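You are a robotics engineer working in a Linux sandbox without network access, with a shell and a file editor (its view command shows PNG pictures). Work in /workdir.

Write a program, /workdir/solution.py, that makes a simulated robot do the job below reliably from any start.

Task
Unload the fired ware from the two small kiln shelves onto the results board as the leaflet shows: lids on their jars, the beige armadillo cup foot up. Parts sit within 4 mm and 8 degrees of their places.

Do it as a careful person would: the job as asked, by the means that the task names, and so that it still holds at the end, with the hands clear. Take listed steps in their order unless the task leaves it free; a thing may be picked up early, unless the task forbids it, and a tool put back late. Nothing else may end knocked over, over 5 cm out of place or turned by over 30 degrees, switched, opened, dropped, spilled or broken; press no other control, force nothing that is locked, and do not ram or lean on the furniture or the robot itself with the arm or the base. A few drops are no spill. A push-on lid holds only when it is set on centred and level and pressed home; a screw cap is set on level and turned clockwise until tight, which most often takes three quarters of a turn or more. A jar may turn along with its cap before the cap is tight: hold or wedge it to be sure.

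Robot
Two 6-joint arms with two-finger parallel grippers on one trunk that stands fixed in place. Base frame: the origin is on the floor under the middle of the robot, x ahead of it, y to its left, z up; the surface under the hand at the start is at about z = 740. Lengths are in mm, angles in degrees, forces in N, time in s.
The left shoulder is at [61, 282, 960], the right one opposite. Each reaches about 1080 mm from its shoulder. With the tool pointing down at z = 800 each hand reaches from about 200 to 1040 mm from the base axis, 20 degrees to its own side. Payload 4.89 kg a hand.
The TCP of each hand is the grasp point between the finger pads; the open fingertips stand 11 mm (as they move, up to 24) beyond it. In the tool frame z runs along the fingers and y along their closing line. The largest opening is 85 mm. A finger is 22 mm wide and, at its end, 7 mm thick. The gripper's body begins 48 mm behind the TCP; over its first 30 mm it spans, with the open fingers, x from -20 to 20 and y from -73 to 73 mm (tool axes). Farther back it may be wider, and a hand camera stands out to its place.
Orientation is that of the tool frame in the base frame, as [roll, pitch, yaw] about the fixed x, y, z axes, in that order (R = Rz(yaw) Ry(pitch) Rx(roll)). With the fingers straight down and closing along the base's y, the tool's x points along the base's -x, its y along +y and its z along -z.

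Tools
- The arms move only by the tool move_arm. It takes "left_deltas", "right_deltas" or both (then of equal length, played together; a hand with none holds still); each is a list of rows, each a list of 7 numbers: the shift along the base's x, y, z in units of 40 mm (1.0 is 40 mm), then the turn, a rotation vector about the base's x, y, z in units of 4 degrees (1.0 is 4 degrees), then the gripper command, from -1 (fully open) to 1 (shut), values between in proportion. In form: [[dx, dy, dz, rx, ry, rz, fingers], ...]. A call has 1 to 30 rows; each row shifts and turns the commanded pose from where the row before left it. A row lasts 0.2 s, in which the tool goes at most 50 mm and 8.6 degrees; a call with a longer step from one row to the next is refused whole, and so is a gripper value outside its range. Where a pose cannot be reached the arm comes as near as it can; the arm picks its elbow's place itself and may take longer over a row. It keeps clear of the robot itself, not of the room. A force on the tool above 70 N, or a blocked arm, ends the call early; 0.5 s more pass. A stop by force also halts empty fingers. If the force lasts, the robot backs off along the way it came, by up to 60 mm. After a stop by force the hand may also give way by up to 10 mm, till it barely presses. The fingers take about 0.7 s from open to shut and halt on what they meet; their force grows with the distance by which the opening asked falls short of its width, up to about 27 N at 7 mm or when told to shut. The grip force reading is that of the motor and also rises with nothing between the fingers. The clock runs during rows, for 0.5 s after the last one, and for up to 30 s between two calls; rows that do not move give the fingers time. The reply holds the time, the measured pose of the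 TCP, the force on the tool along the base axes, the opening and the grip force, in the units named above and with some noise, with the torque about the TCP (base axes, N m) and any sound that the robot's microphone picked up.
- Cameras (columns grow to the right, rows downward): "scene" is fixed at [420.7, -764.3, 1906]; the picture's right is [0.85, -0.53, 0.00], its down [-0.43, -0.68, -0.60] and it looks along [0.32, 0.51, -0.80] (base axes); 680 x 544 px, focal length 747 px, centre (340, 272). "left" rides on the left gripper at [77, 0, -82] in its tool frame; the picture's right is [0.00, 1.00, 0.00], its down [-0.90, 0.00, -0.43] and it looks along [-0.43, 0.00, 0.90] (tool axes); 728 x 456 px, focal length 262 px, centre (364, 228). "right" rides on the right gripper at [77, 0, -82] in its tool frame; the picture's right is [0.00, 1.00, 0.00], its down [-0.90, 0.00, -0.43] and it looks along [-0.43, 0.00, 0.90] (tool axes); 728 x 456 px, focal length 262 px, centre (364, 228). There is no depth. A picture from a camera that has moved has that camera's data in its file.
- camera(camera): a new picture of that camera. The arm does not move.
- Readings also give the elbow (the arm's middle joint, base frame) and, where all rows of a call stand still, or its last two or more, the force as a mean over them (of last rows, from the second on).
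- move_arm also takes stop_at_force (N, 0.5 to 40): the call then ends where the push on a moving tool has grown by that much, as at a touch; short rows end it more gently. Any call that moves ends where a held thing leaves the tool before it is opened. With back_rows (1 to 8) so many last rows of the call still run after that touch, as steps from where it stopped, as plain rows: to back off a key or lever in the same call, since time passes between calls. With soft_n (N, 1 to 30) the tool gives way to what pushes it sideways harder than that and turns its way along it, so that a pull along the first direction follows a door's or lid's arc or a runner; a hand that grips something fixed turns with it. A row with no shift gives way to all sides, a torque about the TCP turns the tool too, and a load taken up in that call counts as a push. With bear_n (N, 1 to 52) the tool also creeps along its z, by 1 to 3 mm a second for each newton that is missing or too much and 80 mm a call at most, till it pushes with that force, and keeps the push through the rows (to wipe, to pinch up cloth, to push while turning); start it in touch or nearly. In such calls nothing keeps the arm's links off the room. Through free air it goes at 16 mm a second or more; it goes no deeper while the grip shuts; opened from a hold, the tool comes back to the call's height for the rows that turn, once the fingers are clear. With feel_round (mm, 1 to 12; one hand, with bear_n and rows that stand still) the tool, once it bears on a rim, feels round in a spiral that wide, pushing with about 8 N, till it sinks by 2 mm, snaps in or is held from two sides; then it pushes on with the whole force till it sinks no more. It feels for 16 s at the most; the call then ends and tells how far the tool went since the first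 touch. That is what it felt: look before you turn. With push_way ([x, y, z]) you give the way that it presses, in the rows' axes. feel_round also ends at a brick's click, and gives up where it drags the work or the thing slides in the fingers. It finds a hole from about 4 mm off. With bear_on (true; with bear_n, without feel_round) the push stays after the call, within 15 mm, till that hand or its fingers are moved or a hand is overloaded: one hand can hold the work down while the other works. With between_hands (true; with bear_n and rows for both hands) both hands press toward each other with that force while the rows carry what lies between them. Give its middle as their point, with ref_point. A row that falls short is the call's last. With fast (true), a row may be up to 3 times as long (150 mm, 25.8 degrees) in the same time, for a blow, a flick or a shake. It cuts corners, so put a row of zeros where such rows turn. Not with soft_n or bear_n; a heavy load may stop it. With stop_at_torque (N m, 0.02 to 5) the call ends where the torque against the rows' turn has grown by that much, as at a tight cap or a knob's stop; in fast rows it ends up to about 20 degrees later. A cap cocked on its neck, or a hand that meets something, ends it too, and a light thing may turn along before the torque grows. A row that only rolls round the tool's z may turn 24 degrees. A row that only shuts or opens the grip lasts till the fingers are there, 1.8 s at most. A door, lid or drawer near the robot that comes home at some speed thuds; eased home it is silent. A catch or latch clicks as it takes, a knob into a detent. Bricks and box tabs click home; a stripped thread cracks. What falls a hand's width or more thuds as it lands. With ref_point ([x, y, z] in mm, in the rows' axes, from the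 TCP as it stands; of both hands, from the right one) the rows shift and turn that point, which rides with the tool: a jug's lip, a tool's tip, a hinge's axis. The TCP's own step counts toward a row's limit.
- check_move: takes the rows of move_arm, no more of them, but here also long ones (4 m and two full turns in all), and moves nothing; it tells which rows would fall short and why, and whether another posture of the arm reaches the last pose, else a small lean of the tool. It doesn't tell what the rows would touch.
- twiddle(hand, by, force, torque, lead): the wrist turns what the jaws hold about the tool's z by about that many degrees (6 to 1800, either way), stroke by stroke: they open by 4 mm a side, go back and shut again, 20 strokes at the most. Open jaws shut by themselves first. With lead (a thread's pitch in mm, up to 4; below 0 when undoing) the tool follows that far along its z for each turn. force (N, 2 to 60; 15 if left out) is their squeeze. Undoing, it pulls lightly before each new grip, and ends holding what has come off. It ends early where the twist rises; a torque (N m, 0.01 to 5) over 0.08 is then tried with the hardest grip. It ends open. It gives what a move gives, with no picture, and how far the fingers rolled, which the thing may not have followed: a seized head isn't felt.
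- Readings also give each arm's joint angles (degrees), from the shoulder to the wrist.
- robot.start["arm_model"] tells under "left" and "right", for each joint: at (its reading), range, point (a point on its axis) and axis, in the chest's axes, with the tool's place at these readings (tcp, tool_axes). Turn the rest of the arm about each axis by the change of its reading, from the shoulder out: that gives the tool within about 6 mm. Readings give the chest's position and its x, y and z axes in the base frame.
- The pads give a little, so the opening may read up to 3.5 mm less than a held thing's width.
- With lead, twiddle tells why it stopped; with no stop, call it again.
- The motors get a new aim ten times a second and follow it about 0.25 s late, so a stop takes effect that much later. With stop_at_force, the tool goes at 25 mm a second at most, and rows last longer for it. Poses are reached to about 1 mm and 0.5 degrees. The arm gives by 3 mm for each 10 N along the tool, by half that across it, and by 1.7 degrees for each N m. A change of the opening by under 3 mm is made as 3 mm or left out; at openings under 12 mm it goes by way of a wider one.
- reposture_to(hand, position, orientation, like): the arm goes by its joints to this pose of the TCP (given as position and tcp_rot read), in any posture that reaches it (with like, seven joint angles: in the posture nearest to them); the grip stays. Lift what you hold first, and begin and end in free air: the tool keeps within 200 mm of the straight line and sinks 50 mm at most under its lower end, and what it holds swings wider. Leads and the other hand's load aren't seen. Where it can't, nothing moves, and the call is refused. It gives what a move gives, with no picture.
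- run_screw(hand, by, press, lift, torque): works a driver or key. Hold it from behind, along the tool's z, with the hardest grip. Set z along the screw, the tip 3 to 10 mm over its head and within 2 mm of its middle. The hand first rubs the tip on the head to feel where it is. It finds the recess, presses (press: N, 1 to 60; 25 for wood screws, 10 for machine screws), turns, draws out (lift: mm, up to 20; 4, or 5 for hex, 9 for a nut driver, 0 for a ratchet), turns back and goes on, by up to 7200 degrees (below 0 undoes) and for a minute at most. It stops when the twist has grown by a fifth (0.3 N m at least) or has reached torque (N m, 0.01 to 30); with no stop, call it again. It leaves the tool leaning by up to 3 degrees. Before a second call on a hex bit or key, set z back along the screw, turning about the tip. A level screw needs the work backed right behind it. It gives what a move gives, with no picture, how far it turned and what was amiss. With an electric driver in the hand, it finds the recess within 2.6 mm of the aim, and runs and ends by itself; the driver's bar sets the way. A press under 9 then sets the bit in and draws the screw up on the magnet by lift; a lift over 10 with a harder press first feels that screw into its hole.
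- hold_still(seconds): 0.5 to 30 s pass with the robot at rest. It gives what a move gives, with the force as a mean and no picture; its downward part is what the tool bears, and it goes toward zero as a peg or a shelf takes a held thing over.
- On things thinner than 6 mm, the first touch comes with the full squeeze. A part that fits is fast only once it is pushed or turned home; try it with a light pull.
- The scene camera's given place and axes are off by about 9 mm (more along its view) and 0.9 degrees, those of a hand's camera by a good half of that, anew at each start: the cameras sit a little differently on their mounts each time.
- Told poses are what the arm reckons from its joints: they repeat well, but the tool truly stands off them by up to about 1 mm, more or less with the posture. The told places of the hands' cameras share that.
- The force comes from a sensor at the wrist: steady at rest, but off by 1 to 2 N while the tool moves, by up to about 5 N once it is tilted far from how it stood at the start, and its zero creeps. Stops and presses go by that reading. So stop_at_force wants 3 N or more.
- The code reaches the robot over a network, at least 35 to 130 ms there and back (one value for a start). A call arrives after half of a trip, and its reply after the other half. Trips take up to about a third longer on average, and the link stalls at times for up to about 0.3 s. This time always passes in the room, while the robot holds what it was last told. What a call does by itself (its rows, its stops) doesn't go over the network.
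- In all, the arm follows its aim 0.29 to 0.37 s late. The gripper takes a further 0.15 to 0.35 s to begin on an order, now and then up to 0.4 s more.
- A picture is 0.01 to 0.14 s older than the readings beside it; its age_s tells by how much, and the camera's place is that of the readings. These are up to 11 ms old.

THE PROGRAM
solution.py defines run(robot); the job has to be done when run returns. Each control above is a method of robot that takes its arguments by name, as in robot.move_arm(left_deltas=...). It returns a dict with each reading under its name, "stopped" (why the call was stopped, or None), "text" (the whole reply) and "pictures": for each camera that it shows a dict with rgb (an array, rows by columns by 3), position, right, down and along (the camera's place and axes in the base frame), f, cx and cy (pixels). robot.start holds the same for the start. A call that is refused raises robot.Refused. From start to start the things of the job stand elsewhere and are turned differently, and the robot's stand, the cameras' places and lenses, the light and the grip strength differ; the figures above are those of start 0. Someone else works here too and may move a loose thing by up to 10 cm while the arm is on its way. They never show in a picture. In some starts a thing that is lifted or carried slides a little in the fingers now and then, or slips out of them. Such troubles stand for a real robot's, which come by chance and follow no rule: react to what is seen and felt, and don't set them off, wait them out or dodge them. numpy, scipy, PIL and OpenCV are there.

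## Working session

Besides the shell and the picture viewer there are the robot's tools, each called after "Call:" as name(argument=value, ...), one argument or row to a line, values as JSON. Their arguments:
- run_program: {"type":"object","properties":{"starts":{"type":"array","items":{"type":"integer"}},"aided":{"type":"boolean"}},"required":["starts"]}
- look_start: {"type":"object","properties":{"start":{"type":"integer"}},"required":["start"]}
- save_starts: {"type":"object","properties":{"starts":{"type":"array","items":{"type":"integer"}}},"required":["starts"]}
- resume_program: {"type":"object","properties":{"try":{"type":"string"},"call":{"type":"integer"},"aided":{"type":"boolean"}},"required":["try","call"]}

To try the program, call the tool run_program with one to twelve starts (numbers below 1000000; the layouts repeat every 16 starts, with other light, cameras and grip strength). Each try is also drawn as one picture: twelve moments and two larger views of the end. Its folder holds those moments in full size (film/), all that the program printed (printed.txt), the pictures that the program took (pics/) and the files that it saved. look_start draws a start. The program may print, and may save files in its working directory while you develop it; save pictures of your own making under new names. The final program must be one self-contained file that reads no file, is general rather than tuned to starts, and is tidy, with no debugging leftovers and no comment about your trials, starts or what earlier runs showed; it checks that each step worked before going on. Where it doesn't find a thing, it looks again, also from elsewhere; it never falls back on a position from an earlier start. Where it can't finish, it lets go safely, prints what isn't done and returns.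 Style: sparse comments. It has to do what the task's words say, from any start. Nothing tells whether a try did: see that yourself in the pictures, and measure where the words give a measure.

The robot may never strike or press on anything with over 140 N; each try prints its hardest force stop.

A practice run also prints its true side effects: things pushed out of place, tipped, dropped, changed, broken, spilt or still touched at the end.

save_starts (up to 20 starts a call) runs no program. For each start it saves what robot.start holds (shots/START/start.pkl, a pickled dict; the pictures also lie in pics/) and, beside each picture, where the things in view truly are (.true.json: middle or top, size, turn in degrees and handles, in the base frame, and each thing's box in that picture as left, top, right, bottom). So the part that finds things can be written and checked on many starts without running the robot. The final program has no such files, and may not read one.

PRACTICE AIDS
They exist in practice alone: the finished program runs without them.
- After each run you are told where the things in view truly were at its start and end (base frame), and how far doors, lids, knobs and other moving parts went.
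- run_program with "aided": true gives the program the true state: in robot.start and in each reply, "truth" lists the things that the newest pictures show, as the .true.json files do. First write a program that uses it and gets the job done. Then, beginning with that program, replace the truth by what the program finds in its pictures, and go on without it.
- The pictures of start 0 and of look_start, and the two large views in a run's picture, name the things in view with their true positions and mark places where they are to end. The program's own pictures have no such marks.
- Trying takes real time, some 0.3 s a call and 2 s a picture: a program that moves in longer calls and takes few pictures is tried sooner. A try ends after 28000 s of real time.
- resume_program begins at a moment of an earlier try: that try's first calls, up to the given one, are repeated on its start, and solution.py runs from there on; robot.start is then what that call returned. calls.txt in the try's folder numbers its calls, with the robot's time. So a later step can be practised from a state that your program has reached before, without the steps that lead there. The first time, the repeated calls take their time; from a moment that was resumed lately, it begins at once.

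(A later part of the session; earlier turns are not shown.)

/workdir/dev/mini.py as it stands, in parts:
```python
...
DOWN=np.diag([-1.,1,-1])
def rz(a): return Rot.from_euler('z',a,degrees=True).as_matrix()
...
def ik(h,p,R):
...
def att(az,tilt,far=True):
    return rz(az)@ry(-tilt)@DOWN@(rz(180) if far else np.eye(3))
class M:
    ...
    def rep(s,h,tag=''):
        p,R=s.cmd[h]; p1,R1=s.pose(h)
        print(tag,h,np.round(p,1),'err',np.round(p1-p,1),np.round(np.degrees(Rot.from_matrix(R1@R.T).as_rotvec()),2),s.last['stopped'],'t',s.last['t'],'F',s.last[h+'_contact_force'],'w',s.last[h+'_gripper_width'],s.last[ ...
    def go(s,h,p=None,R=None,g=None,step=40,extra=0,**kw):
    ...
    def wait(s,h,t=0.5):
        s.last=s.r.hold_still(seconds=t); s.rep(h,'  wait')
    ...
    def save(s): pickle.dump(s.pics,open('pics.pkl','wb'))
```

View /workdir/tmp/m.png

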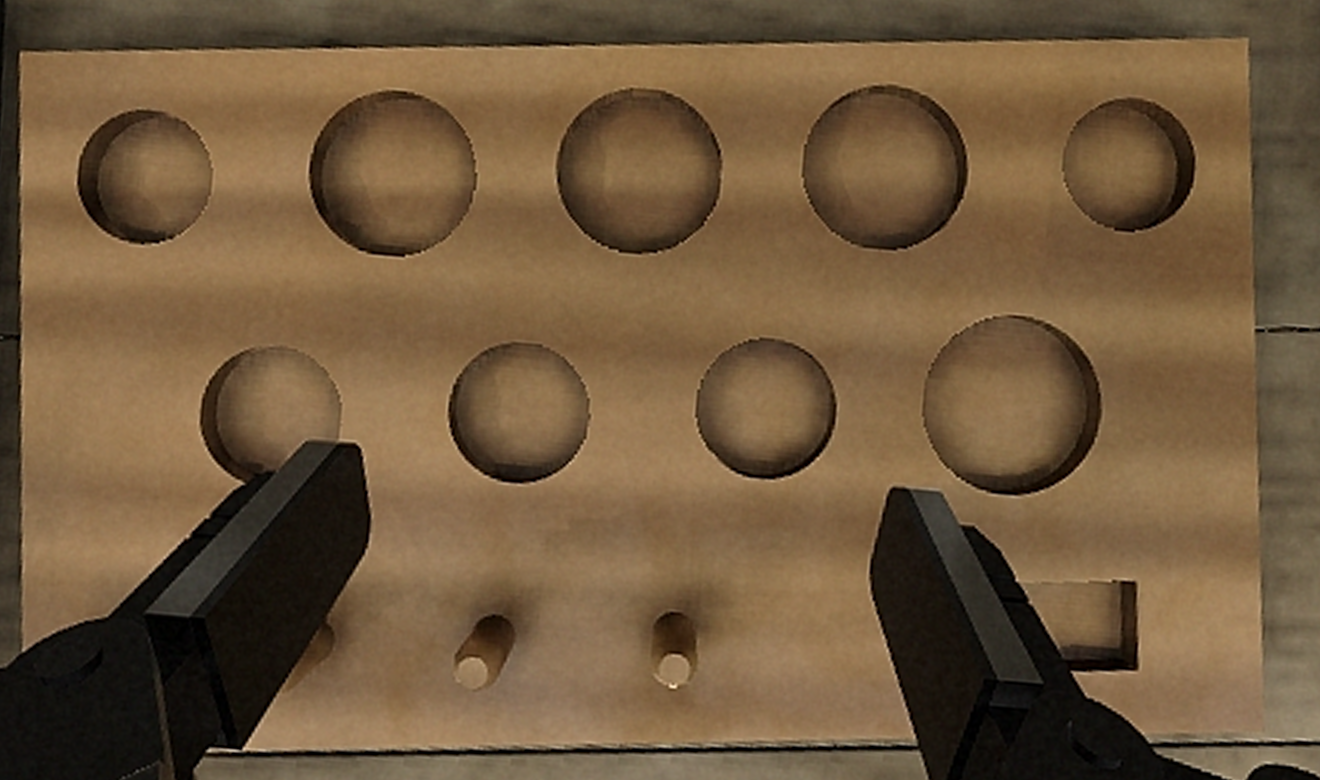

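```bash
cd /workdir; cat > tmp/a.py <<'E'
import pickle,numpy as np,cv2
from scipy.spatial.transform import Rotation as Rot
np.set_printoptions(suppress=True,precision=2,linewidth=200)
P=pickle.load(open('runs/003_start0/pics.pkl','rb'))
a=np.arctan2(0.4295,0.9031); print(np.degrees(a))
M=np.array([[0,1,0],[-np.cos(a),0,-np.sin(a)],[-np.sin(a),0,np.cos(a)]]).T
for i,p in enumerate(P):
    if p['tag']=='grip' and i not in (14,40): continue
    h=p['cam']; R=Rot.from_euler('xyz',p['read'][h+'_tcp_rot'],degrees=True).as_matrix(); t=np.array(p['read'][h+'_position'])
    C=np.stack([p['right'],p['down'],p['along']],1)
    print(i,h,p['tag'],'tool',R.T@(p['position']-t),'base',p['position']-t-R@[77,0,-82],'rot',np.degrees(Rot.from_matrix(C@(R@M).T).as_rotvec()))
E
python3 tmp/a.py
```

```text
25.43501752197655
0 right near tool [ 77.2   -1.03 -81.2 ] base [-0.2  -1.03 -0.8 ] rot [0.05 0.03 0.  ]
1 right near tool [ 77.3   -0.93 -81.4 ] base [-0.3  -0.93 -0.6 ] rot [0.05 0.03 0.01]
2 right near tool [ 77.4   -0.94 -81.3 ] base [-0.4  -0.93 -0.7 ] rot [0.04 0.01 0.02]
3 right near tool [ 77.45  -0.92 -81.52] base [-0.31 -0.92 -0.58] rot [ 0.04 -0.02 -0.02]
4 right near tool [ 76.3   -0.64 -81.27] base [ 0.04 -0.95 -0.73] rot [-0.01  0.05 -0.04]
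5 right near tool [ 77.78  -0.28 -81.17] base [-0.36 -0.75 -0.83] rot [ 0.05  0.03 -0.05]
6 right near tool [ 78.02   0.78 -81.2 ] base [-0.59 -1.14 -0.8 ] rot [0.02 0.03 0.  ]
7 right near tool [ 76.9    1.17 -81.43] base [-0.5  -1.06 -0.57] rot [0.02 0.1  0.03]
8 right far tool [ 76.78   0.94 -81.37] base [-0.01 -0.94 -0.66] rot [ 0.01  0.12 -0.04]
9 right far tool [ 76.64   0.85 -81.33] base [-0.11 -0.84 -0.76] rot [ 0.    0.12 -0.04]
10 right far tool [ 76.47   1.13 -81.56] base [-0.57 -1.01 -0.62] rot [0.07 0.11 0.01]
11 right far tool [ 76.39   0.86 -81.22] base [-0.05 -0.86 -0.99] rot [ 0.04  0.12 -0.02]
12 right far tool [ 76.83   1.31 -81.39] base [-0.35 -1.26 -0.63] rot [ 0.04  0.04 -0.01]
13 right far tool [ 76.86   0.66 -81.13] base [ 0.19 -0.7  -0.82] rot [ 0.03  0.1  -0.04]
14 right grip tool [ 76.94   1.09 -81.12] base [-0.08 -1.13 -0.82] rot [ 0.01  0.1  -0.03]
21 right shelf tool [ 76.94   1.22 -81.12] base [-0.22 -1.24 -0.82] rot [0.07 0.11 0.03]
22 right shelf tool [ 76.95   1.04 -81.34] base [-0.22 -1.04 -0.62] rot [0.07 0.11 0.02]
23 right shelf tool [ 76.95   1.   -81.12] base [-0.12 -1.04 -0.82] rot [0.07 0.1  0.03]
24 right shelf tool [ 76.87   1.04 -81.16] base [-0.22 -1.04 -0.82] rot [0.07 0.11 0.03]
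25 right shelf tool [ 76.79   0.9  -81.41] base [-0.32 -0.84 -0.62] rot [0.07 0.11 0.03]
26 left near tool [ 76.4   0.6 -81.2] base [ 0.6  0.6 -0.8] rot [-0.    0.   -0.07]
27 left near tool [ 76.1   0.7 -81.5] base [ 0.9  0.7 -0.5] rot [ 0.01 -0.01 -0.06]
28 left near tool [ 76.3   0.1 -81. ] base [ 0.7  0.1 -1. ] rot [-0.   -0.01 -0.06]
29 left near tool [ 75.96   0.16 -80.85] base [ 1.3   0.16 -0.84] rot [ 0.02 -0.    0.01]
30 left near tool [ 76.23  -0.29 -81.2 ] base [ 0.75  0.34 -0.8 ] rot [ 0.04  0.04 -0.07]
31 left near tool [ 76.65   0.57 -81.  ] base [ 0.65  0.15 -1.  ] rot [-0.07 -0.02 -0.  ]
32 left near tool [ 77.33   0.83 -81.34] base [ 0.87  0.18 -0.67] rot [ 0.01  0.09 -0.06]
33 left near tool [ 77.53  -0.26 -81.04] base [ 0.41  0.42 -0.97] rot [-0.04  0.08 -0.  ]
34 left far tool [ 77.27  -0.17 -81.03] base [ 0.63  0.23 -0.77] rot [ 0.03  0.06 -0.01]
35 left far tool [ 77.33  -0.17 -80.71] base [ 0.82  0.25 -1.04] rot [ 0.03  0.13 -0.04]
36 left far tool [ 77.7   -0.45 -81.24] base [ 0.81  0.68 -0.4 ] rot [-0.03  0.06  0.01]
37 left far tool [ 77.12  -0.33 -80.86] base [ 0.75  0.33 -0.86] rot [-0.02  0.12 -0.04]
38 left far tool [ 77.46  -0.07 -81.02] base [ 0.66  0.25 -0.83] rot [-0.03  0.1  -0.08]
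39 left far tool [ 77.48  -0.26 -80.67] base [ 1.02  0.44 -0.91] rot [-0.01  0.11 -0.05]
40 left grip tool [ 77.61  -0.15 -80.95] base [ 0.89  0.48 -0.7 ] rot [0.   0.11 0.01]
47 left shelf tool [ 77.37  -0.13 -81.17] base [ 0.57  0.4  -0.6 ] rot [-0.01  0.1  -0.05]
48 left shelf tool [ 77.49   0.13 -80.67] base [ 0.97  0.3  -1.  ] rot [-0.03  0.09 -0.06]
49 left shelf tool [ 77.53  -0.13 -80.99] base [ 0.77  0.5  -0.7 ] rot [-0.02  0.11 -0.07]
50 left shelf tool [ 77.58  -0.19 -80.85] base [ 0.83  0.6  -0.8 ] rot [-0.06  0.1  -0.08]
51 left shelf tool [ 77.21  -0.1  -80.69] base [ 0.63  0.4  -1.1 ] rot [-0.06  0.11 -0.04]
```

```bash
cd /workdir; cat > dev/ba.py <<'E'
import pickle,numpy as np,cv2,sys
from scipy.spatial.transform import Rotation as Rot
from scipy.optimize import least_squares
np.set_printoptions(suppress=True,precision=2,linewidth=200)
P=pickle.load(open('runs/003_start0/pics.pkl','rb'))
P=[p for p in P if p['tag'] in('near','far')]
a=np.arctan2(0.4295,0.9031)
M=np.array([[0,1,0],[-np.cos(a),0,-np.sin(a)],[-np.sin(a),0,np.cos(a)]]).T
mode=sys.argv[1]
for p in P:
    h=p['cam']; R=Rot.from_euler('xyz',p['read'][h+'_tcp_rot'],degrees=True).as_matrix(); t=np.array(p['read'][h+'_position'])
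    if mode=='tcp': p['C']=R@M; p['o']=t+R@[77,0,-82]
    else: p['C']=np.stack([p['right'],p['down'],p['along']],1); p['o']=p['position']
    p['im']=cv2.GaussianBlur(np.log(p['rgb'].astype('f4')+8),(0,0),0.7)
    g=p['rgb'].max(2)<45
    m=np.zeros(g.shape,np.uint8); cv2.fillPoly(m,[np.array([[0,350],[130,335],[215,260],[275,265],[275,330],[230,456],[0,456]]),np.array([[728,350],[590,335],[500,260],[430,265],[430,330],[480,456],[728,456]]),np.array([[0,430],[728,430],[728,456],[0,456]])],1)
    p['mask']=m
holes=np.array([[-160,73,21.75],[-80,73,27],[0,73,27],[80,73,27],[160,73,21.75],[-120,-5,23],[-40,-5,23],[40,-5,23],[120,-5,29]])
x0=dict(pose=[867,-39,760,0],left=np.zeros(6),right=np.zeros(6),lens=np.zeros(4),holes=holes.ravel(),slot=[90,160,-90,-62],pegs=[-165,-110,-50,10,-75,786,5])
keys=list(x0); sizes=np.cumsum([0]+[len(x0[k]) for k in keys])
def un(x): return {k:x[sizes[i]:sizes[i+1]] for i,k in enumerate(keys)}
def model(q,eps=0):
    pts=[]; z=q['pose'][2]
    def seg(a,b,n):
        t=(np.linspace(.05,.95,n)+eps/100)[:,None]; pts.append(np.c_[np.array(a)*(1-t)+np.array(b)*t,np.full(n,z)])
    def circ(u,v,r,zz,n):
        t=np.linspace(0,2*np.pi,n,endpoint=False)+eps/10; pts.append(np.c_[u+r*np.cos(t),v+r*np.sin(t),np.full(n,zz)])
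    for u,v,r in q['holes'].reshape(-1,3): circ(u,v,r,z,40)
    c=[(-200,-113),(200,-113),(200,113),(-200,113)]
    for i in range(4): seg(c[i],c[(i+1)%4],40)
    a,b,cc,d=q['slot']; c=[(a,cc),(b,cc),(b,d),(a,d)]
    for i in range(4): seg(c[i],c[(i+1)%4],10)
    for u in q['pegs'][:4]: circ(u,q['pegs'][4],q['pegs'][6],q['pegs'][5],16)
    X=np.vstack(pts); t=np.radians(q['pose'][3])
    return np.c_[q['pose'][0]+X[:,1]*np.cos(t)+X[:,0]*np.sin(t),q['pose'][1]+X[:,1]*np.sin(t)-X[:,0]*np.cos(t),X[:,2]]
def proj(p,q,X):
    m=q[p['cam']]; C=p['C']@Rot.from_rotvec(np.radians(m[3:])).as_matrix(); o=p['o']+p['C']@m[:3]
    Y=(X-o)@C; n=Y[:,:2]/Y[:,2:]; L=q['lens']
    n=n*(1+L[1]/100*(n**2).sum(1,keepdims=True))
    return n*(p['f']+L[0])+[p['cx']-.5+L[2],p['cy']-.5+L[3]]
x=np.concatenate([np.array(x0[k],float) for k in keys])
free=np.ones(len(x),bool)
for it,rng in enumerate([10,8,6,4,3,2,2]):
    q=un(x); X=model(q); X2=model(q,.1); obs=[]
    for p in P:
        u=proj(p,q,X); t=proj(p,q,X2)-u; t/=np.linalg.norm(t,axis=1,keepdims=True); n=np.c_[t[:,1],-t[:,0]]
        ok=(u[:,0]>8)&(u[:,0]<720)&(u[:,1]>8)&(u[:,1]<448); ok[ok]&=p['mask'][u[ok,1].astype(int),u[ok,0].astype(int)]==0
        s=np.arange(-rng-1,rng+1.01,.25); S=(u[:,None]+n[:,None]*s[None,:,None]).astype('f4')
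        v=sum(cv2.remap(p['im'],(S[...,0]+k*t[:,:1]).astype('f4'),(S[...,1]+k*t[:,1:]).astype('f4'),cv2.INTER_LINEAR) for k in(-1,0,1))/3
        v=np.exp(v)
        g=np.linalg.norm(v[:,4:]-v[:,:-4],axis=2); ss=s[2:-2]; k=g.argmax(1); ok&=(k>0)&(k<len(ss)-1)&(g.max(1)>5)
        obs.append((np.where(ok)[0],(u+n*ss[k][:,None])[ok],n[ok]))
    free[:]=True
    if it<2: free[sizes[3]:]=False
    if len(sys.argv)>2: free[sizes[3]:sizes[4]]=False
    def res(y):
        xx=x.copy(); xx[free]=y; q=un(xx); X=model(q)
        return np.concatenate([((proj(p,q,X[i])-u)*n).sum(1) for p,(i,u,n) in zip(P,obs)])
    r=least_squares(res,x[free],loss='cauchy',f_scale=max(.5,rng/5),max_nfev=10); x[free]=r.x
    print(it,len(r.fun),np.median(abs(r.fun)))
for k,v in un(x).items(): print(k,v)
pickle.dump(un(x),open('tmp/ba_%s.pkl'%mode,'wb'))
E
time python3 dev/ba.py tcp; python3 dev/ba.py cam;  python3 dev/ba.py cam fix
```

```text
0 11569 0.5194495012692173
1 12146 0.2839575069308241
2 12077 0.19924314952187344
3 12079 0.23608696723313707
4 12097 0.24368954308682206
5 12101 0.24536811104211137
6 12096 0.2467982828175832
pose [866.3  -39.29 762.57   0.39]
left [-2.63 -2.68  3.55  0.02  0.38 -0.38]
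right [5.32 2.05 4.59 0.5  0.32 0.43]
lens [-0.35 -0.03 -0.04  0.02]
holes [-160.14   72.05   21.91  -80.04   72.06   27.1    -0.01   72.01   27.09   80.01   72.07   27.1   160.01   72.1    21.91 -120.04   -5.96   22.95  -40.     -5.94   22.95   40.02   -5.98   22.94
  120.05   -5.96   29.3 ]
slot [ 90.43 159.75 -92.58 -63.35]
pegs [-165.05 -106.98  -49.      9.05  -78.07  786.58    4.45]
0 11713 0.6560965878792766
1 12126 0.5684222281526247
2 12097 0.4562403524785401
3 12061 0.4611899196651503
4 12122 0.4474202898899677
5 12013 0.3822012607321641
6 11942 0.3358069134525926
pose [866.03 -39.69 762.1    0.29]
left [-1.66 -1.56  3.73  0.13  0.33 -0.3 ]
right [5.4  2.29 4.54 0.53 0.33 0.45]
lens [-0.83 -0.11  0.36  0.27]
holes [-160.3    72.11   21.9   -80.12   72.12   27.13    0.04   72.04   27.1    80.11   72.13   27.11  160.18   72.2    21.91 -120.1    -5.96   22.96  -39.92   -5.96   22.97   40.19   -5.92   22.96
  120.45   -5.98   29.36]
slot [ 90.95 160.44 -92.7  -63.39]
pegs [-165.3  -106.96  -49.02    9.36  -78.16  785.82    4.44]
0 11713 0.6560965878792766
1 12126 0.5684222281526247
2 12097 0.4714163821491171
3 12067 0.47596029668260775
4 12126 0.47639528372365114
5 12008 0.43997317689191906
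6 12005 0.43098243945367926
pose [866.11 -39.63 762.     0.25]
left [-1.68 -1.95  2.87  0.12  0.25 -0.28]
right [4.92 2.1  3.75 0.54 0.36 0.47]
lens [0. 0. 0. 0.]
holes [-160.41   72.15   21.9   -80.18   72.13   27.12   -0.03   72.09   27.08   80.04   72.17   27.11  160.13   72.23   21.88 -120.11   -5.97   22.97  -39.94   -5.95   22.96   40.14   -5.9    22.96
  120.44   -5.92   29.36]
slot [ 90.89 160.61 -92.74 -63.37]
pegs [-165.35 -106.92  -49.03    9.34  -78.24  785.76    4.43]
real	0m7.676s
user	0m12.642s
sys	0m0.305s
```

```bash
cd /workdir; python3 - <<'E'
s=open('dev/mini.py').read()
s=s.replace(",'J',s.last[h+'_joint angles'],'ik',np.round(ik(h,p,R),1))",",'T',s.last[h+'_torque'],'ik',[int(v) for v in ik(h,p,R)])").replace("DOWN=","np.set_printoptions(suppress=True)\nDOWN=",1)
open('dev/mini.py','w').write(s)
E
cat dev/mini.py > solution.py; cat >> solution.py <<'E'
def tip(w): return 11+np.sqrt(57.5**2-(37-(85-w)/2)**2)-44
def run(robot):
    m=M(robot); h='right'
    G=lambda w:1-w/42.5
    m.go(h,[700,-300,1000],DOWN); m.go(h,R=att(-90,0,False)); m.go(h,R=att(-25,15))
    m.go('left',[680,250,1000],att(-50,65,False))
    RL=att(-50,65,False)
    look=np.array([np.cos(np.radians(-50)),np.sin(np.radians(-50)),0])
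    items=[('ring',(853,-417),36,772,15,-25),('cup',(802,-357),58,780,15,-25),('lid',(904,-478),19,791,15,-30),('vase',(948,-409),28,828,15,-25),('jar',(1004,-469),54,803,25,-25),('cone',(745,-426),24,772,0,5)]
    for name,(x,y),w,ztip,tilt,az in items:
        R=att(az,tilt)
        if name=='cone': R=att(-85,0)
        p=np.array([x,y,ztip])-R[:,2]*tip(w)
        if name in('cup','vase','jar'): p+=np.array([np.cos(np.radians(az)),np.sin(np.radians(az)),0])*4
        m.go(h,[p[0],p[1],930],R,g=G(min(85,w+18)))
        m.go(h,p+[0,0,60]); m.cam(h,name+'_pre60')
        m.go(h,p+[0,0,30]); m.cam(h,name+'_pre30')
        if name=='cone':
            for az2 in (-25,-60,-120,-150):
                m.go(h,[x,y,830],att(az2,10),g=-1); m.cam(h,'cone_v')
            break
        m.go(h,p,stop_at_force=6); m.cam(h,name+'_at')
        m.go(h,g=1,extra=2); m.cam(h,name+'_shut')
        m.go(h,p+[0,0,25]); m.wait(h); m.cam(h,name+'_lift')
        m.go(h,[p[0],p[1],950])
        c=np.array([760,0,1020.]); off=p-[x,y,765]
        m.go(h,c+off+[0,-20,0],R)
        Rs=rz(-15-az)@R if name!='vase' else rz(-15-az)@R
        hh={'ring':7,'cup':22,'lid':10,'vase':35,'jar':25}[name]
        m.go(h,c+rz(-15-az)@off,Rs)
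        for dz in (0,-35):
            cam=c+[0,0,hh+dz]-look*165
            m.go('left',cam-RL@[77,0,-82],RL,extra=1); m.cam('left',name+'_side')
        m.cam(h,name+'_held')
        m.go('left',m.cmd['left'][0]-look*60)
        m.go(h,[p[0],p[1],950],R)
        m.go(h,p+[0,0,8]); m.go(h,p-[0,0,4],stop_at_force=4); m.wait(h)
        m.go(h,g=G(min(85,w+18)),extra=2)
        m.go(h,[p[0],p[1],930])
    m.save()
E
```

```text
(no output)
```

Call:
run_program(
  starts=[0],
  aided=true,
)

```text
start 0: the program ran to its end; ended at 178 s after 152 calls; force stops 3, the hardest at 95 N; side effects: none; picture: runs/004_start0/film.png
truly, at the start (base frame, mm): results board middle [867.0, -39.0, 763.0], turned -90.0 degrees; armadillo cup middle [802.0, -357.0, 787.0], turned -85.0 degrees; armadillo cup middle [876.0, 361.0, 787.0], turned -92.0 degrees; armadillo cup middle [782.0, 234.0, 787.0], turned -92.0 degrees; armadillo cup middle [892.0, -349.0, 787.0], turned -85.0 degrees; spice jar middle [971.0, 228.0, 792.0], turned -92.0 degrees; spice jar lid middle [904.0, -478.0, 781.0], turned -175.0 degrees; spice jar middle [992.0, -339.0, 792.0], turned -85.0 degrees; spice jar lid middle [876.0, 231.0, 781.0], turned 178.0 degrees; spice jar middle [1004.0, -469.0, 792.0], turned -85.0 degrees; spice jar lid middle [786.0, 364.0, 781.0], turned 178.0 degrees; posy vase middle [976.0, 357.0, 806.0], turned -92.0 degrees; posy vase middle [948.0, -409.0, 806.0], turned -85.0 degrees; draw ring middle [814.0, -486.0, 772.0], turned -85.0 degrees; draw ring middle [829.0, 298.0, 772.0], turned -92.0 degrees; draw ring middle [853.0, -417.0, 772.0], turned -85.0 degrees
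truly, at the end (base frame, mm): results board middle [867.0, -39.0, 763.0], turned -90.0 degrees; armadillo cup middle [798.0, -356.0, 787.0], turned -83.0 degrees; armadillo cup middle [876.0, 361.0, 787.0], turned -92.0 degrees; armadillo cup middle [782.0, 234.0, 787.0], turned -92.0 degrees; armadillo cup middle [892.0, -349.0, 787.0], turned -85.0 degrees; spice jar middle [971.0, 228.0, 792.0], turned -92.0 degrees; spice jar lid middle [904.0, -478.0, 781.0], turned -175.0 degrees; spice jar middle [992.0, -339.0, 792.0], turned -85.0 degrees; spice jar lid middle [876.0, 231.0, 781.0], turned 178.0 degrees; spice jar middle [1004.0, -469.0, 792.0], turned -85.0 degrees; spice jar lid middle [786.0, 364.0, 781.0], turned 178.0 degrees; posy vase middle [976.0, 357.0, 806.0], turned -92.0 degrees; posy vase middle [948.0, -409.0, 806.0], turned -85.0 degrees; draw ring middle [814.0, -486.0, 772.0], turned -85.0 degrees; draw ring middle [829.0, 298.0, 772.0], turned -92.0 degrees; draw ring middle [835.0, -543.0, 747.0], turned -139.0 degrees
7] ik [511, -20, -7, 52]
go left [ 722.6   44.5 1045.1] err [-1.1  1.2  0.2] [ 0.11 -0.13 -0.14] None t 154.9 F [-1.5, 2.3, 3.6] w 85.1 0.0 T [0.24, 0.2, -0.03] ik [502, -20, -7, 52]
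go left [ 684.1   90.5 1045.1] err [-0.8  1.1  0.2] [ 0.06 -0.23 -0.05] None t 156.2 F [-1.1, 2.2, 2.4] w 85.1 0.0 T [0.14, 0.13, -0.06] ik [447, -24, -3, 48]
go right [ 999.8 -467.1  950. ] err [ -28.  -335.  -131.3] [ 0.42  8.5  20.72] None t 159.9 F [0.0, -0.2, -0.8] w 0.0 21.9 T [-0.01, -0.03, 0.01] ik [764, 165, -9, 83]
go right [ 999.8 -467.1  829.4] err [ -27.8 -335.  -130.3] [ 0.42  8.5  20.72] None t 161.4 F [-0.5, 0.4, -0.1] w 0.0 21.9 T [-0.08, -0.08, -0.02] ik [746, 165, -9, 83]
go right [ 999.8 -467.1  817.4] err [ -28.3 -334.9 -131.1] [ 0.42  8.5  20.72] None t 162.6 F [0.3, 0.2, -0.8] w 0.0 21.3 T [-0.06, 0.02, 0.01] ik [746, 165, -9, 83]
  wait right [ 999.8 -467.1  817.4] err [ -28.3 -334.8 -131.1] [ 0.42  8.5  20.72] None t 163.7 F [0.3, 0.2, -0.4] w 0.0 21.2 T [-0.05, 0.05, 0.0] ik [746, 165, -9, 83]
go right [ 999.8 -467.1  817.4] err [ -28.3 -334.8 -131.1] [ 0.42  8.5  20.72] None t 166.0 F [0.3, 0.3, -0.4] w 72.2 0.0 T [-0.06, 0.04, 0.01] ik [746, 165, -9, 83]
go right [ 999.8 -467.1  930. ] err [ -28. -335. -131.] [ 0.42  8.5  20.72] None t 167.4 F [0.3, 0.1, -0.1] w 72.2 0.1 T [-0.01, 0.03, -0.01] ik [759, 165, -9, 83]
go right [ 745. -426.  930.] err [ 112.2 -359.6 -131. ] [-3.33 -9.33 54.66] None t 169.1 F [-0.2, -0.3, -0.4] w 42.2 0.1 T [0.03, 0.0, 0.0] ik [609, 106, -11, 89]
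go right [ 745.  -426.   856.1] err [ 112.6 -359.8 -130.4] [-3.32 -9.33 54.76] None t 170.2 F [0.1, 0.4, 0.1] w 42.2 0.0 T [-0.07, 0.03, -0.02] ik [588, 106, -11, 89]
go right [ 745.  -426.   826.1] err [ 112.5 -359.7 -130.7] [-3.32 -9.33 54.76] None t 171.4 F [-0.3, 0.4, 0.3] w 42.2 0.1 T [-0.08, -0.02, -0.02] ik [582, 106, -11, 89]
go right [ 745. -426.  830.] err [ 112.5 -359.  -130.8] [-2.47 -3.57 55.45] None t 173.8 F [-0.2, 0.2, -0.4] w 85.1 0.0 T [-0.05, -0.03, -0.01] ik [542, 166, -10, 87]
go right [ 745. -426.  830.] err [ 112.6 -358.9 -130.4] [-4.04 -1.28 55.53] None t 175.6 F [0.3, 0.1, -0.2] w 85.1 0.0 T [-0.02, 0.05, -0.02] ik [560, 129, -8, 82]
go right [ 745. -426.  830.] err [ 111.8 -359.8 -130.5] [-3.99  1.82 91.14] None t 177.2 F [-0.2, -0.1, -0.7] w 85.1 0.2 T [0.0, -0.03, 0.01] ik [605, 68, -8, 80]
go right [ 745. -426.  830.] err [ 111.3 -360.7 -130.8] [ -3.69   3.04 121.23] None t 178.2 F [0.0, 0.2, -0.7] w 85.1 0.0 T [-0.05, 0.0, 0.0] ik [622, 39, -9, 83]
```

```bash
cd /workdir; grep -n -v -E "^(left|right|chest|t:)" runs/004_start0/printed.txt | cut -c1-200 | head -100
```

```text
1:go right [ 700. -300. 1000.] err [ 0.5  0.1 -0.3] [ 0.   0.2 -0.1] None t 1.6 F [0.0, 0.2, 0.1] w 85.1 0.0 T [-0.03, -0.02, 0.0] ik [606, 1, -1, 90]
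2:go right [ 700. -300. 1000.] err [ 0.4  0.  -0.4] [ 0.   0.1 -0.1] None t 4.7 F [-0.3, 0.3, -0.8] w 85.1 0.1 T [-0.04, -0.03, -0.01] ik [606, -88, -1, 90]
3:go right [ 700. -300. 1000.] err [ 0.2 -1.1 -0.5] [-2.45  3.53 28.46] None t 7.8 F [-0.4, 0.2, -0.2] w 85.1 0.0 T [-0.05, -0.09, 0.01] ik [549, 154, 1, 83]
4:go left [ 680.  250. 1000.] err [-0.7  0.6 -0.4] [ 0.24 -0.13 -0.06] None t 10.8 F [-0.8, 2.4, 2.9] w 85.1 0.0 T [0.16, 0.19, -0.13] ik [392, -43, 15, 34]
5:go right [ 847.6 -414.5  930. ] err [ 0.  -0.9  0. ] [-2.32  3.71 28.59] None t 12.5 F [-0.4, 0.7, -0.4] w 54.4 0.0 T [-0.14, -0.07, -0.01] ik [647, 163, -7, 85]
6:go right [ 847.6 -414.5  854.3] err [ 0.2 -0.4  0.3] [-2.43  3.63 28.56] None t 13.7 F [-0.7, 0.4, 0.2] w 54.4 0.0 T [-0.06, -0.09, -0.01] ik [630, 163, -7, 85]
7:go right [ 847.6 -414.5  824.3] err [ 0.1 -0.7 -0.1] [-2.43  3.63 28.56] None t 14.7 F [0.1, 0.3, -0.8] w 54.4 0.1 T [-0.04, 0.0, 0.0] ik [626, 163, -7, 85]
8:go right [ 847.6 -414.5  794.3] err [ 0.5 -0.8  0.1] [-2.45  3.53 28.56] None t 16.7 F [0.5, 0.2, -0.3] w 54.0 0.1 T [-0.04, 0.07, 0.0] ik [623, 163, -7, 85]
9:go right [ 847.6 -414.5  794.3] err [ 0.5 -0.8  0.1] [-2.45  3.53 28.56] None t 18.7 F [0.4, 0.1, -0.4] w 35.9 26.2 T [-0.04, 0.05, 0.0] ik [623, 163, -7, 85]
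10:go right [ 847.6 -414.5  819.3] err [ 0.4 -0.9 -0.4] [-2.43  3.63 28.56] None t 19.7 F [-0.1, -0.4, -0.4] w 35.9 26.3 T [0.04, -0.03, 0.01] ik [626, 163, -7, 85]
11:  wait right [ 847.6 -414.5  819.3] err [ 0.6 -1.  -0.2] [-2.45  3.53 28.56] None t 20.8 F [0.1, -0.4, -0.8] w 35.9 27.0 T [0.04, -0.01, 0.02] ik [626, 163, -7, 85]
12:go right [ 847.6 -414.5  950. ] err [ 0.2 -0.9 -0.2] [-2.43  3.63 28.56] None t 22.4 F [-0.3, 0.7, -1.2] w 35.9 26.1 T [-0.12, -0.08, -0.02] ik [653, 163, -7, 85]
13:go right [ 754.6  -17.5 1049.3] err [  63.3 -273.1  -68. ] [-2.24  3.78 29.52] None t 23.9 F [-0.1, -0.3, -0.2] w 35.9 26.2 T [0.04, -0.01, 0.03] ik [726, 132, 23, 78]
14:go right [ 754.2    1.5 1049.3] err [  63.4 -273.3  -68.5] [-2.85  3.34 29.32] None t 25.1 F [0.4, -0.2, -0.5] w 35.9 26.6 T [0.01, 0.03, 0.02] ik [726, 141, 24, 80]
15:go left [ 722.6   44.5 1062.1] err [-1.   0.7 -0. ] [ 0.19 -0.07 -0.04] None t 27.2 F [-1.1, 2.8, 2.8] w 85.1 0.0 T [0.12, 0.17, -0.12] ik [506, -20, -7, 52]
16:go left [ 722.6   44.5 1027.1] err [-0.7  1.   0.3] [ 0.14 -0.16 -0.05] None t 28.4 F [-0.9, 2.0, 3.1] w 85.1 0.1 T [0.2, 0.2, -0.06] ik [499, -20, -7, 52]
17:go left [ 684.1   90.5 1027.1] err [-1.   1.   0.2] [ 0.14 -0.16 -0.05] None t 29.7 F [-0.7, 2.3, 2.7] w 85.1 0.1 T [0.15, 0.17, -0.12] ik [443, -24, -3, 48]
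18:go right [ 847.6 -414.5  950. ] err [  63.6 -273.6  -67.7] [-2.3   3.38 29.51] None t 32.6 F [-0.8, 0.2, -0.3] w 35.9 26.1 T [-0.03, -0.09, 0.01] ik [653, 163, -7, 85]
19:go right [ 847.6 -414.5  802.3] err [  64.3 -273.   -35.7] [-2.29  3.48 29.61] stopped in row 4 (right hand): the force on the tool passed its limit at 70 N (the readings are from after the stop); 
40:stops so far: 1, the hardest at 70 N
41:stopped in row 4 (right hand): the force on the tool passed its limit at 70 N (the readings are from after the stop); the commanded pose is now the measured one
42:go right [ 847.6 -414.5  790.3] err [  32.2 -136.4  -11.7] [-0.09 -0.11 -0.02] stopped in row 5 (right hand): the force on the tool changed by as much as was asked; the commanded pose now lies on t
63:stops so far: 1, the hardest at 70 N
64:stopped in row 5 (right hand): the force on the tool changed by as much as was asked; the commanded pose now lies on the row's line, as far along as the tool got
65:  wait right [ 879.8 -550.9  778.6] err [ 0.  -0.1  0. ] [ 0.1   0.01 -0.08] None t 42.0 F [0.4, -0.6, -0.5] w 35.9 25.8 T [0.03, 0.01, 0.02] ik [669, -156, -18, 87]
66:go right [ 879.8 -550.9  778.6] err [ 0.5 -0.9  0.1] [0. 0. 0.] None t 44.0 F [0.0, -2.5, 0.7] w 54.8 0.1 T [-0.12, 0.01, 0.02] ik [669, -156, -18, 87]
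67:go right [ 847.6 -414.5  930. ] err [ 0.5 -0.  -0.2] [ 0.   0.  -0.1] None t 45.9 F [-0.1, 0.3, -0.9] w 54.0 0.1 T [-0.06, -0.08, -0.03] ik [652, -165, -9, 89]
68:go right [ 801.1 -356.6  930. ] err [ 32.7 -41.7  -0.2] [-1.52  1.94 21.2 ] None t 47.0 F [-0.1, 0.1, -0.5] w 75.8 0.0 T [-0.04, -0.04, -0.01] ik [607, 159, -3, 84]
69:go right [ 801.1 -356.6  858.8] err [ 32.8 -41.8  -0.2] [-1.47  2.13 21.21] None t 48.2 F [0.0, -0.1, -0.4] w 75.5 0.1 T [0.0, -0.01, 0.0] ik [590, 159, -3, 84]
70:go right [ 801.1 -356.6  828.8] err [ 32.9 -41.6  -0.6] [-1.45  2.23 21.21] None t 49.2 F [-0.6, 0.4, 0.1] w 75.8 0.0 T [-0.07, -0.08, 0.02] ik [585, 159, -3, 84]
71:go right [ 801.1 -356.6  798.8] err [ 33.3 -41.7   0.2] [-1.35  2.21 21.13] None t 51.2 F [0.3, 0.2, 0.2] w 75.8 0.2 T [-0.04, 0.03, -0.02] ik [582, 159, -3, 84]
72:go right [ 801.1 -356.6  798.8] err [ 33.3 -41.8  -0. ] [-1.45  2.23 21.21] None t 53.4 F [0.0, 0.0, 0.0] w 0.0 22.3 T [-0.02, 0.01, -0.02] ik [582, 159, -3, 84]
73:go right [ 801.1 -356.6  823.8] err [ 32.8 -41.5  -0.5] [-1.45  2.23 21.21] None t 54.4 F [0.0, 0.3, 0.1] w 0.0 21.7 T [-0.06, 0.0, 0.0] ik [584, 159, -3, 84]
74:  wait right [ 801.1 -356.6  823.8] err [ 32.9 -41.6  -0.4] [-1.45  2.23 21.21] None t 55.5 F [-0.1, 0.2, -0.2] w 0.0 21.9 T [-0.05, -0.03, 0.0] ik [584, 159, -3, 84]
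75:go right [ 801.1 -356.6  950. ] err [ 32.7 -41.7  -0.5] [-1.45  2.23 21.21] None t 57.1 F [0.7, 0.2, -0.3] w 0.0 21.5 T [-0.05, 0.1, -0.03] ik [613, 159, -3, 84]
76:go right [ 759.1  -19.6 1053.8] err [  72.2 -362.3  -98.5] [-1.47  2.22 22.41] None t 58.1 F [0.2, -0.1, -0.3] w 0.0 21.8 T [-0.01, 0.01, 0.0] ik [730, 132, 23, 78]
77:go right [ 759.     0.3 1053.8] err [  72.3 -362.9  -98.8] [-1.83  2.03 22.41] None t 59.2 F [-0.4, 0.1, -0.7] w 0.0 21.8 T [-0.02, -0.07, 0.0] ik [731, 141, 24, 80]
78:go left [ 722.6   44.5 1077.1] err [-1.   0.5  0.6] [ 0.21 -0.1  -0.05] None t 60.5 F [-1.2, 2.8, 2.3] w 85.1 0.1 T [0.07, 0.1, -0.11] ik [510, -20, -7, 52]
79:go left [ 722.6   44.5 1042.1] err [-1.1  0.6  0.2] [ 0.14 -0.16 -0.05] None t 61.8 F [-0.7, 2.2, 3.0] w 85.1 0.0 T [0.19, 0.2, -0.1] ik [502, -20, -7, 52]
80:go left [ 684.1   90.5 1042.1] err [-0.6  0.3  0.3] [ 0.14 -0.16 -0.05] None t 63.0 F [-1.1, 2.1, 2.9] w 85.1 0.0 T [0.18, 0.15, -0.06] ik [447, -24, -3, 48]
81:go right [ 801.1 -356.6  950. ] err [  71.9 -362.6  -99.1] [-1.45  1.9  22.53] None t 65.9 F [0.0, 0.0, -0.5] w 0.0 21.8 T [-0.01, -0.01, -0.02] ik [613, 159, -3, 84]
82:go right [ 801.1 -356.6  806.8] err [  72.3 -364.8  -79.2] [-1.38  1.78 22.55] stopped in row 4 (right hand): the force on the tool passed its limit at 95 N (the readings are from after the stop); 
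103:stops so far: 2, the hardest at 95 N
104:stopped in row 4 (right hand): the force on the tool passed its limit at 95 N (the readings are from after the stop); the commanded pose is now the measured one
105:go right [ 801.1 -356.6  794.8] err [  72.3 -359.7  -66.1] [0.  0.1 0.1] stopped in row 1 (right hand): the force on the tool changed by as much as was asked; the commanded pose now lies on the ro
126:stops so far: 2, the hardest at 95 N
127:stopped in row 1 (right hand): the force on the tool changed by as much as was asked; the commanded pose now lies on the row's line, as far along as the tool got
128:  wait right [ 873.4 -716.3  728.7] err [-0.2 -1.1 -0.3] [ 0.  -0.  -0.1] None t 69.9 F [0.5, 0.1, 2.0] w 0.0 0.0 T [-0.01, 0.01, 0.0] ik [701, -152, -30, 85]
129:go right [ 873.4 -716.3  728.7] err [ -0.8 -23.1  -1.2] [ 0.   0.  -0.8] None t 76.0 F [7.2, -51.8, -4.3] w 47.4 0.1 T [0.51, -0.11, 0.16] ik [701, -152, -30, 85]
130:go right [ 801.1 -356.6  930. ] err [  67.6 -382.1 -194.3] [-0.58  0.12 -0.94] stopped in row 2 (right hand): the force on the tool passed its limit at 92 N (the readings are from after the stop);
151:stops so far: 3, the hardest at 95 N
152:stopped in row 2 (right hand): the force on the tool passed its limit at 92 N (the readings are from after the stop); the commanded pose is now the measured one
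153:go right [ 898.5 -474.8  930. ] err [ -13.1 -121.1  -97.2] [-0.82  0.79 13.12] None t 78.7 F [0.2, 0.0, -0.1] w 36.6 0.0 T [-0.01, 0.03, 0.0] ik [699, 162, -11, 85]
154:go right [ 898.5 -474.8  874.5] err [ -12.5 -121.2  -93.6] [-0.77  0.66 13.14] None t 79.9 F [-1.0, 0.3, 4.9] w 37.4 0.3 T [0.02, 0.04, 0.01] ik [687, 162, -11, 85]
155:go right [ 898.5 -474.8  844.5] err [ -12.6 -122.7  -79.5] [-1.57  1.   13.11] None t 81.8 F [-6.4, 0.5, 29.8] w 35.5 6.6 T [-0.15, 0.38, 0.06] ik [682, 162, -11, 85]
156:go right [ 898.5 -474.8  814.5] err [ -12.2 -122.8  -49.3] [-1.31  0.89 13.29] stopped in row 1 (right hand): the force on the tool changed by as much as was asked; the commanded pose now lies on 
177:stops so far: 3, the hardest at 95 N
178:stopped in row 1 (right hand): the force on the tool changed by as much as was asked; the commanded pose now lies on the row's line, as far along as the tool got
179:go right [ 886.3 -597.6  765.2] err [0.7 4.2 1.5] [ 0.99 -0.4   0.08] None t 85.0 F [-1.5, 6.6, 12.4] w 0.0 21.6 T [0.27, -0.01, 0.01] ik [676, -175, -21, 89]
180:go right [ 898.5 -474.8  839.5] err [ -11.4 -103.2  -67.8] [ 0.56 -0.16  1.05] None t 86.2 F [-0.2, 0.3, -1.0] w 0.0 22.0 T [-0.09, -0.07, -0.01] ik [679, 175, -12, 87]
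181:  wait right [ 898.5 -474.8  839.5] err [ -11.5 -103.2  -67.3] [ 0.56 -0.16  1.05] None t 87.2 F [-0.3, 0.5, -0.8] w 0.0 21.9 T [-0.09, -0.07, -0.03] ik [679, 175, -12, 87]
182:go right [ 898.5 -474.8  950. ] err [ -11.9 -103.   -67.6] [ 0.56 -0.16  1.05] None t 88.6 F [-0.4, -0.2, -0.1] w 0.0 22.2 T [0.01, -0.04, 0.0] ik [702, 175, -12, 87]
183:go right [ 754.5  -16.8 1069.5] err [ 129.7 -553.6 -184.7] [-0.78  0.65 14.84] None t 89.6 F [-0.2, 0.4, 0.0] w 0.0 22.1 T [-0.06, -0.05, -0.01] ik [739, 126, 24, 77]
184:go right [ 753.9    1.6 1069.5] err [ 129.6 -553.3 -184.6] [-1.02  0.44 14.92] None t 90.7 F [0.0, 0.1, 0.1] w 0.0 21.5 T [-0.02, -0.01, -0.01] ik [735, 141, 24, 80]
185:go left [ 722.6   44.5 1065.1] err [-1.4  1.1  0.1] [ 0.19 -0.07 -0.14] None t 92.1 F [-0.9, 2.7, 2.5] w 85.1 0.0 T [0.11, 0.14, -0.13] ik [507, -20, -7, 52]
186:go left [ 722.6   44.5 1030.1] err [-0.9  1.1  0.3] [ 0.14 -0.16 -0.05] None t 93.3 F [-1.4, 2.4, 3.5] w 85.1 0.1 T [0.23, 0.2, -0.04] ik [499, -20, -7, 52]
187:go left [ 684.1   90.5 1030.1] err [-0.9  1.   0.3] [ 0.14 -0.16 -0.05] None t 94.5 F [-0.6, 2.0, 3.2] w 85.1 0.1 T [0.22, 0.22, -0.1] ik [444, -24, -3, 48]
188:go right [ 898.5 -474.8  950. ] err [  61.6 -336.1 -130. ] [-1.04  0.57 22.09] None t 97.0 F [-0.1, 0.0, 0.3] w 0.0 21.9 T [-0.01, -0.01, -0.01] ik [705, 162, -11, 85]
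189:go right [ 898.5 -474.8  822.5] err [  61.4 -335.7 -129.4] [-1.16  0.5  22.06] None t 98.5 F [0.3, 0.6, -0.4] w 0.0 21.7 T [-0.1, 0.0, 0.0] ik [680, 162, -11, 85]
190:go right [ 898.5 -474.8  810.5] err [  61.3 -335.7 -130.1] [-1.13  0.6  22.06] None t 99.8 F [0.4, -0.2, -0.6] w 0.0 22.1 T [0.02, 0.05, 0.0] ik [678, 162, -11, 85]
191:  wait right [ 898.5 -474.8  810.5] err [  61.3 -335.7 -130.6] [-1.13  0.6  22.06] None t 100.8 F [0.6, 0.4, -0.5] w 0.0 21.7 T [-0.06, 0.07, -0.02] ik [678, 162, -11, 85]
192:go right [ 898.5 -474.8  810.5] err [  61.3 -335.7 -130.6] [-1.13  0.6  22.06] None t 102.8 F [0.5, 0.7, -0.4] w 36.6 0.0 T [-0.1, 0.06, -0.03] ik [678, 162, -11, 85]
193:go right [ 898.5 -474.8  930. ] err [  61.6 -336.  -130.3] [-1.16  0.5  22.06] None t 104.1 F [-0.1, 0.2, -0.9] w 36.6 0.1 T [-0.05, -0.06, -0.01] ik [699, 162, -11, 85]
194:go right [ 946.  -408.1  930. ] err [  23.  -386.9 -130.4] [-1.09  0.41 17.99] None t 105.8 F [-0.2, -0.4, -0.8] w 45.9 0.0 T [0.05, -0.08, 0.0] ik [744, 162, -6, 85]
195:go right [ 946.  -408.1  911.1] err [  23.  -387.1 -129.7] [-1.12  0.32 17.99] None t 106.7 F [-0.1, 0.1, -0.1] w 45.9 0.1 T [-0.05, -0.03, 0.01] ik [740, 162, -6, 85]
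196:go right [ 946.  -408.1  881.1] err [  23.  -386.9 -129.9] [-1.09  0.41 17.99] None t 107.7 F [-0.5, -0.4, -0.4] w 45.9 0.1 T [0.03, -0.09, 0.03] ik [734, 162, -6, 85]
197:go right [ 946.  -408.1  851.1] err [  23.2 -387.1 -130. ] [-1.12  0.32 17.99] None t 109.7 F [0.0, -0.4, -0.5] w 45.9 0.2 T [0.04, -0.03, 0.01] ik [729, 162, -6, 85]
198:go right [ 946.  -408.1  851.1] err [  23.2 -387.1 -130.1] [-1.12  0.32 17.99] None t 111.7 F [0.1, -0.3, -0.6] w 0.0 19.2 T [0.02, -0.01, 0.0] ik [729, 162, -6, 85]
199:go right [ 946.  -408.1  876.1] err [  23.  -387.3 -130.1] [-1.21  0.34 17.96] None t 112.7 F [0.2, 0.2, -1.0] w 0.0 19.3 T [-0.05, -0.01, -0.01] ik [733, 162, -6, 85]
200:  wait right [ 946.  -408.1  876.1] err [  23.  -387.3 -130. ] [-1.12  0.32 17.99] None t 113.8 F [0.3, -0.1, -0.8] w 0.0 19.3 T [-0.01, 0.0, 0.01] ik [733, 162, -6, 85]
201:go right [ 946.  -408.1  950. ] err [  22.3 -386.5 -129.5] [-1.24  0.25 17.96] None t 115.2 F [-0.9, 0.2, -0.7] w 0.0 18.6 T [-0.05, -0.16, -0.02] ik [749, 162, -6, 85]
202:go right [ 758.   -19.1 1106.1] err [  30.3 -404.5 -136.7] [-1.09  0.41 18.39] None t 118.4 F [-0.1, -0.5, -0.9] w 0.0 19.0 T [0.06, -0.05, 0.01] ik [753, 132, 23, 78]
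203:go right [ 757.9    0.6 1106.1] err [  30.4 -404.8 -136.9] [-1.14  0.31 18.39] None t 119.5 F [-0.9, -0.7, -0.2] w 0.0 18.7 T [0.1, -0.15, 0.03] ik [754, 141, 24, 80]
204:go left [ 722.6   44.5 1090.1] err [-1.4  1.2  0.6] [ 0.19 -0.07 -0.14] None t 121.1 F [-1.0, 2.3, 3.0] w 85.1 0.0 T [0.18, 0.18, -0.09] ik [513, -20, -7, 52]
205:go left [ 722.6   44.5 1055.1] err [-1.2  1.2  0.6] [ 0.14 -0.16 -0.05] None t 122.3 F [-0.8, 2.0, 3.3] w 85.1 0.1 T [0.24, 0.21, -0.06] ik [504, -20, -7, 52]
206:go left [ 684.1   90.5 1055.1] err [-0.9  1.1  0.5] [ 0.11 -0.13 -0.04] None t 123.6 F [-1.0, 2.5, 2.6] w 85.1 0.0 T [0.14, 0.15, -0.1] ik [450, -24, -3, 48]
207:go right [ 946.  -408.1  950. ] err [  21.7 -388.2 -130.4] [-1.24  0.24 19.06] None t 127.0 F [0.4, -0.4, -0.2] w 0.0 19.1 T [0.04, 0.03, 0.01] ik [749, 162, -6, 85]
208:go right [ 946.  -408.1  859.1] err [  21.8 -388.  -130.4] [-1.24  0.24 19.06] None t 128.4 F [-0.1, -0.1, -0.4] w 0.0 19.1 T [0.01, -0.04, 0.0] ik [730, 162, -6, 85]
209:go right [ 946.  -408.1  847.1] err [  21.8 -387.7 -130.6] [-1.24  0.24 19.06] None t 129.6 F [-0.3, -0.1, -0.3] w 0.0 19.3 T [0.0, -0.06, 0.01] ik [728, 162, -6, 85]
210:  wait right [ 946.  -408.1  847.1] err [  21.9 -387.8 -130.3] [-1.24  0.24 19.06] None t 130.7 F [-0.3, -0.4, 0.1] w 0.0 19.1 T [0.04, -0.04, 0.01] ik [728, 162, -6, 85]
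211:go right [ 946.  -408.1  847.1] err [  21.9 -387.7 -130.3] [-1.24  0.24 19.06] None t 132.6 F [-0.5, -0.3, 0.0] w 45.9 0.0 T [0.03, -0.08, 0.02] ik [728, 162, -6, 85]
212:go right [ 946.  -408.1  930. ] err [  21.9 -387.9 -131. ] [-1.27  0.14 19.06] None t 134.0 F [-0.2, 0.6, -1.0] w 45.9 0.0 T [-0.1, -0.06, -0.03] ik [744, 162, -6, 85]
213:go right [ 999.8 -467.1  930. ] err [ -27.2 -335.1 -130.7] [ 0.83  8.41 18.93] None t 135.6 F [-0.2, -0.1, -0.6] w 72.2 0.1 T [0.01, -0.04, 0.02] ik [759, 165, -9, 83]
214:go right [ 999.8 -467.1  881.4] err [ -27.5 -334.9 -130.3] [ 0.83  8.41 18.93] None t 136.7 F [0.1, -0.3, -0.5] w 72.2 0.0 T [-0.01, -0.01, -0.01] ik [752, 165, -9, 83]
215:go right [ 999.8 -467.1  851.4] err [ -27.3 -334.9 -130.6] [ 0.83  8.41 18.93] None t 137.8 F [-0.2, 1.0, -0.1] w 72.2 0.1 T [-0.15, -0.03, -0.04] ik [748, 165, -9, 83]
216:go right [ 999.8 -467.1  821.4] err [ -28.2 -335.5 -130.2] [ 0.74  8.44 18.89] None t 139.9 F [0.2, -0.7, -0.4] w 72.2 0.1 T [0.08, 0.02, 0.04] ik [746, 165, -9, 83]
217:go right [ 999.8 -467.1  821.4] err [ -28.1 -335.4 -130.3] [ 0.83  8.41 18.93] None t 142.3 F [0.3, -0.5, -0.2] w 0.0 22.0 T [0.05, 0.04, 0.03] ik [746, 165, -9, 83]
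218:go right [ 999.8 -467.1  846.4] err [ -27.9 -335.5 -130.7] [ 0.74  8.44 18.89] None t 143.4 F [-0.2, 0.2, -0.6] w 0.0 21.8 T [-0.05, -0.07, -0.02] ik [748, 165, -9, 83]
219:  wait right [ 999.8 -467.1  846.4] err [ -27.9 -335.5 -130.9] [ 0.74  8.44 18.89] None t 144.5 F [-0.5, 0.2, -0.7] w 0.0 21.8 T [-0.04, -0.1, -0.01] ik [748, 165, -9, 83]
220:go right [ 999.8 -467.1  950. ] err [ -27.8 -335.4 -130.8] [ 0.72  8.34 18.89] None t 146.9 F [0.0, 0.4, -0.9] w 0.0 21.3 T [-0.07, -0.06, -0.04] ik [764, 165, -9, 83]
```

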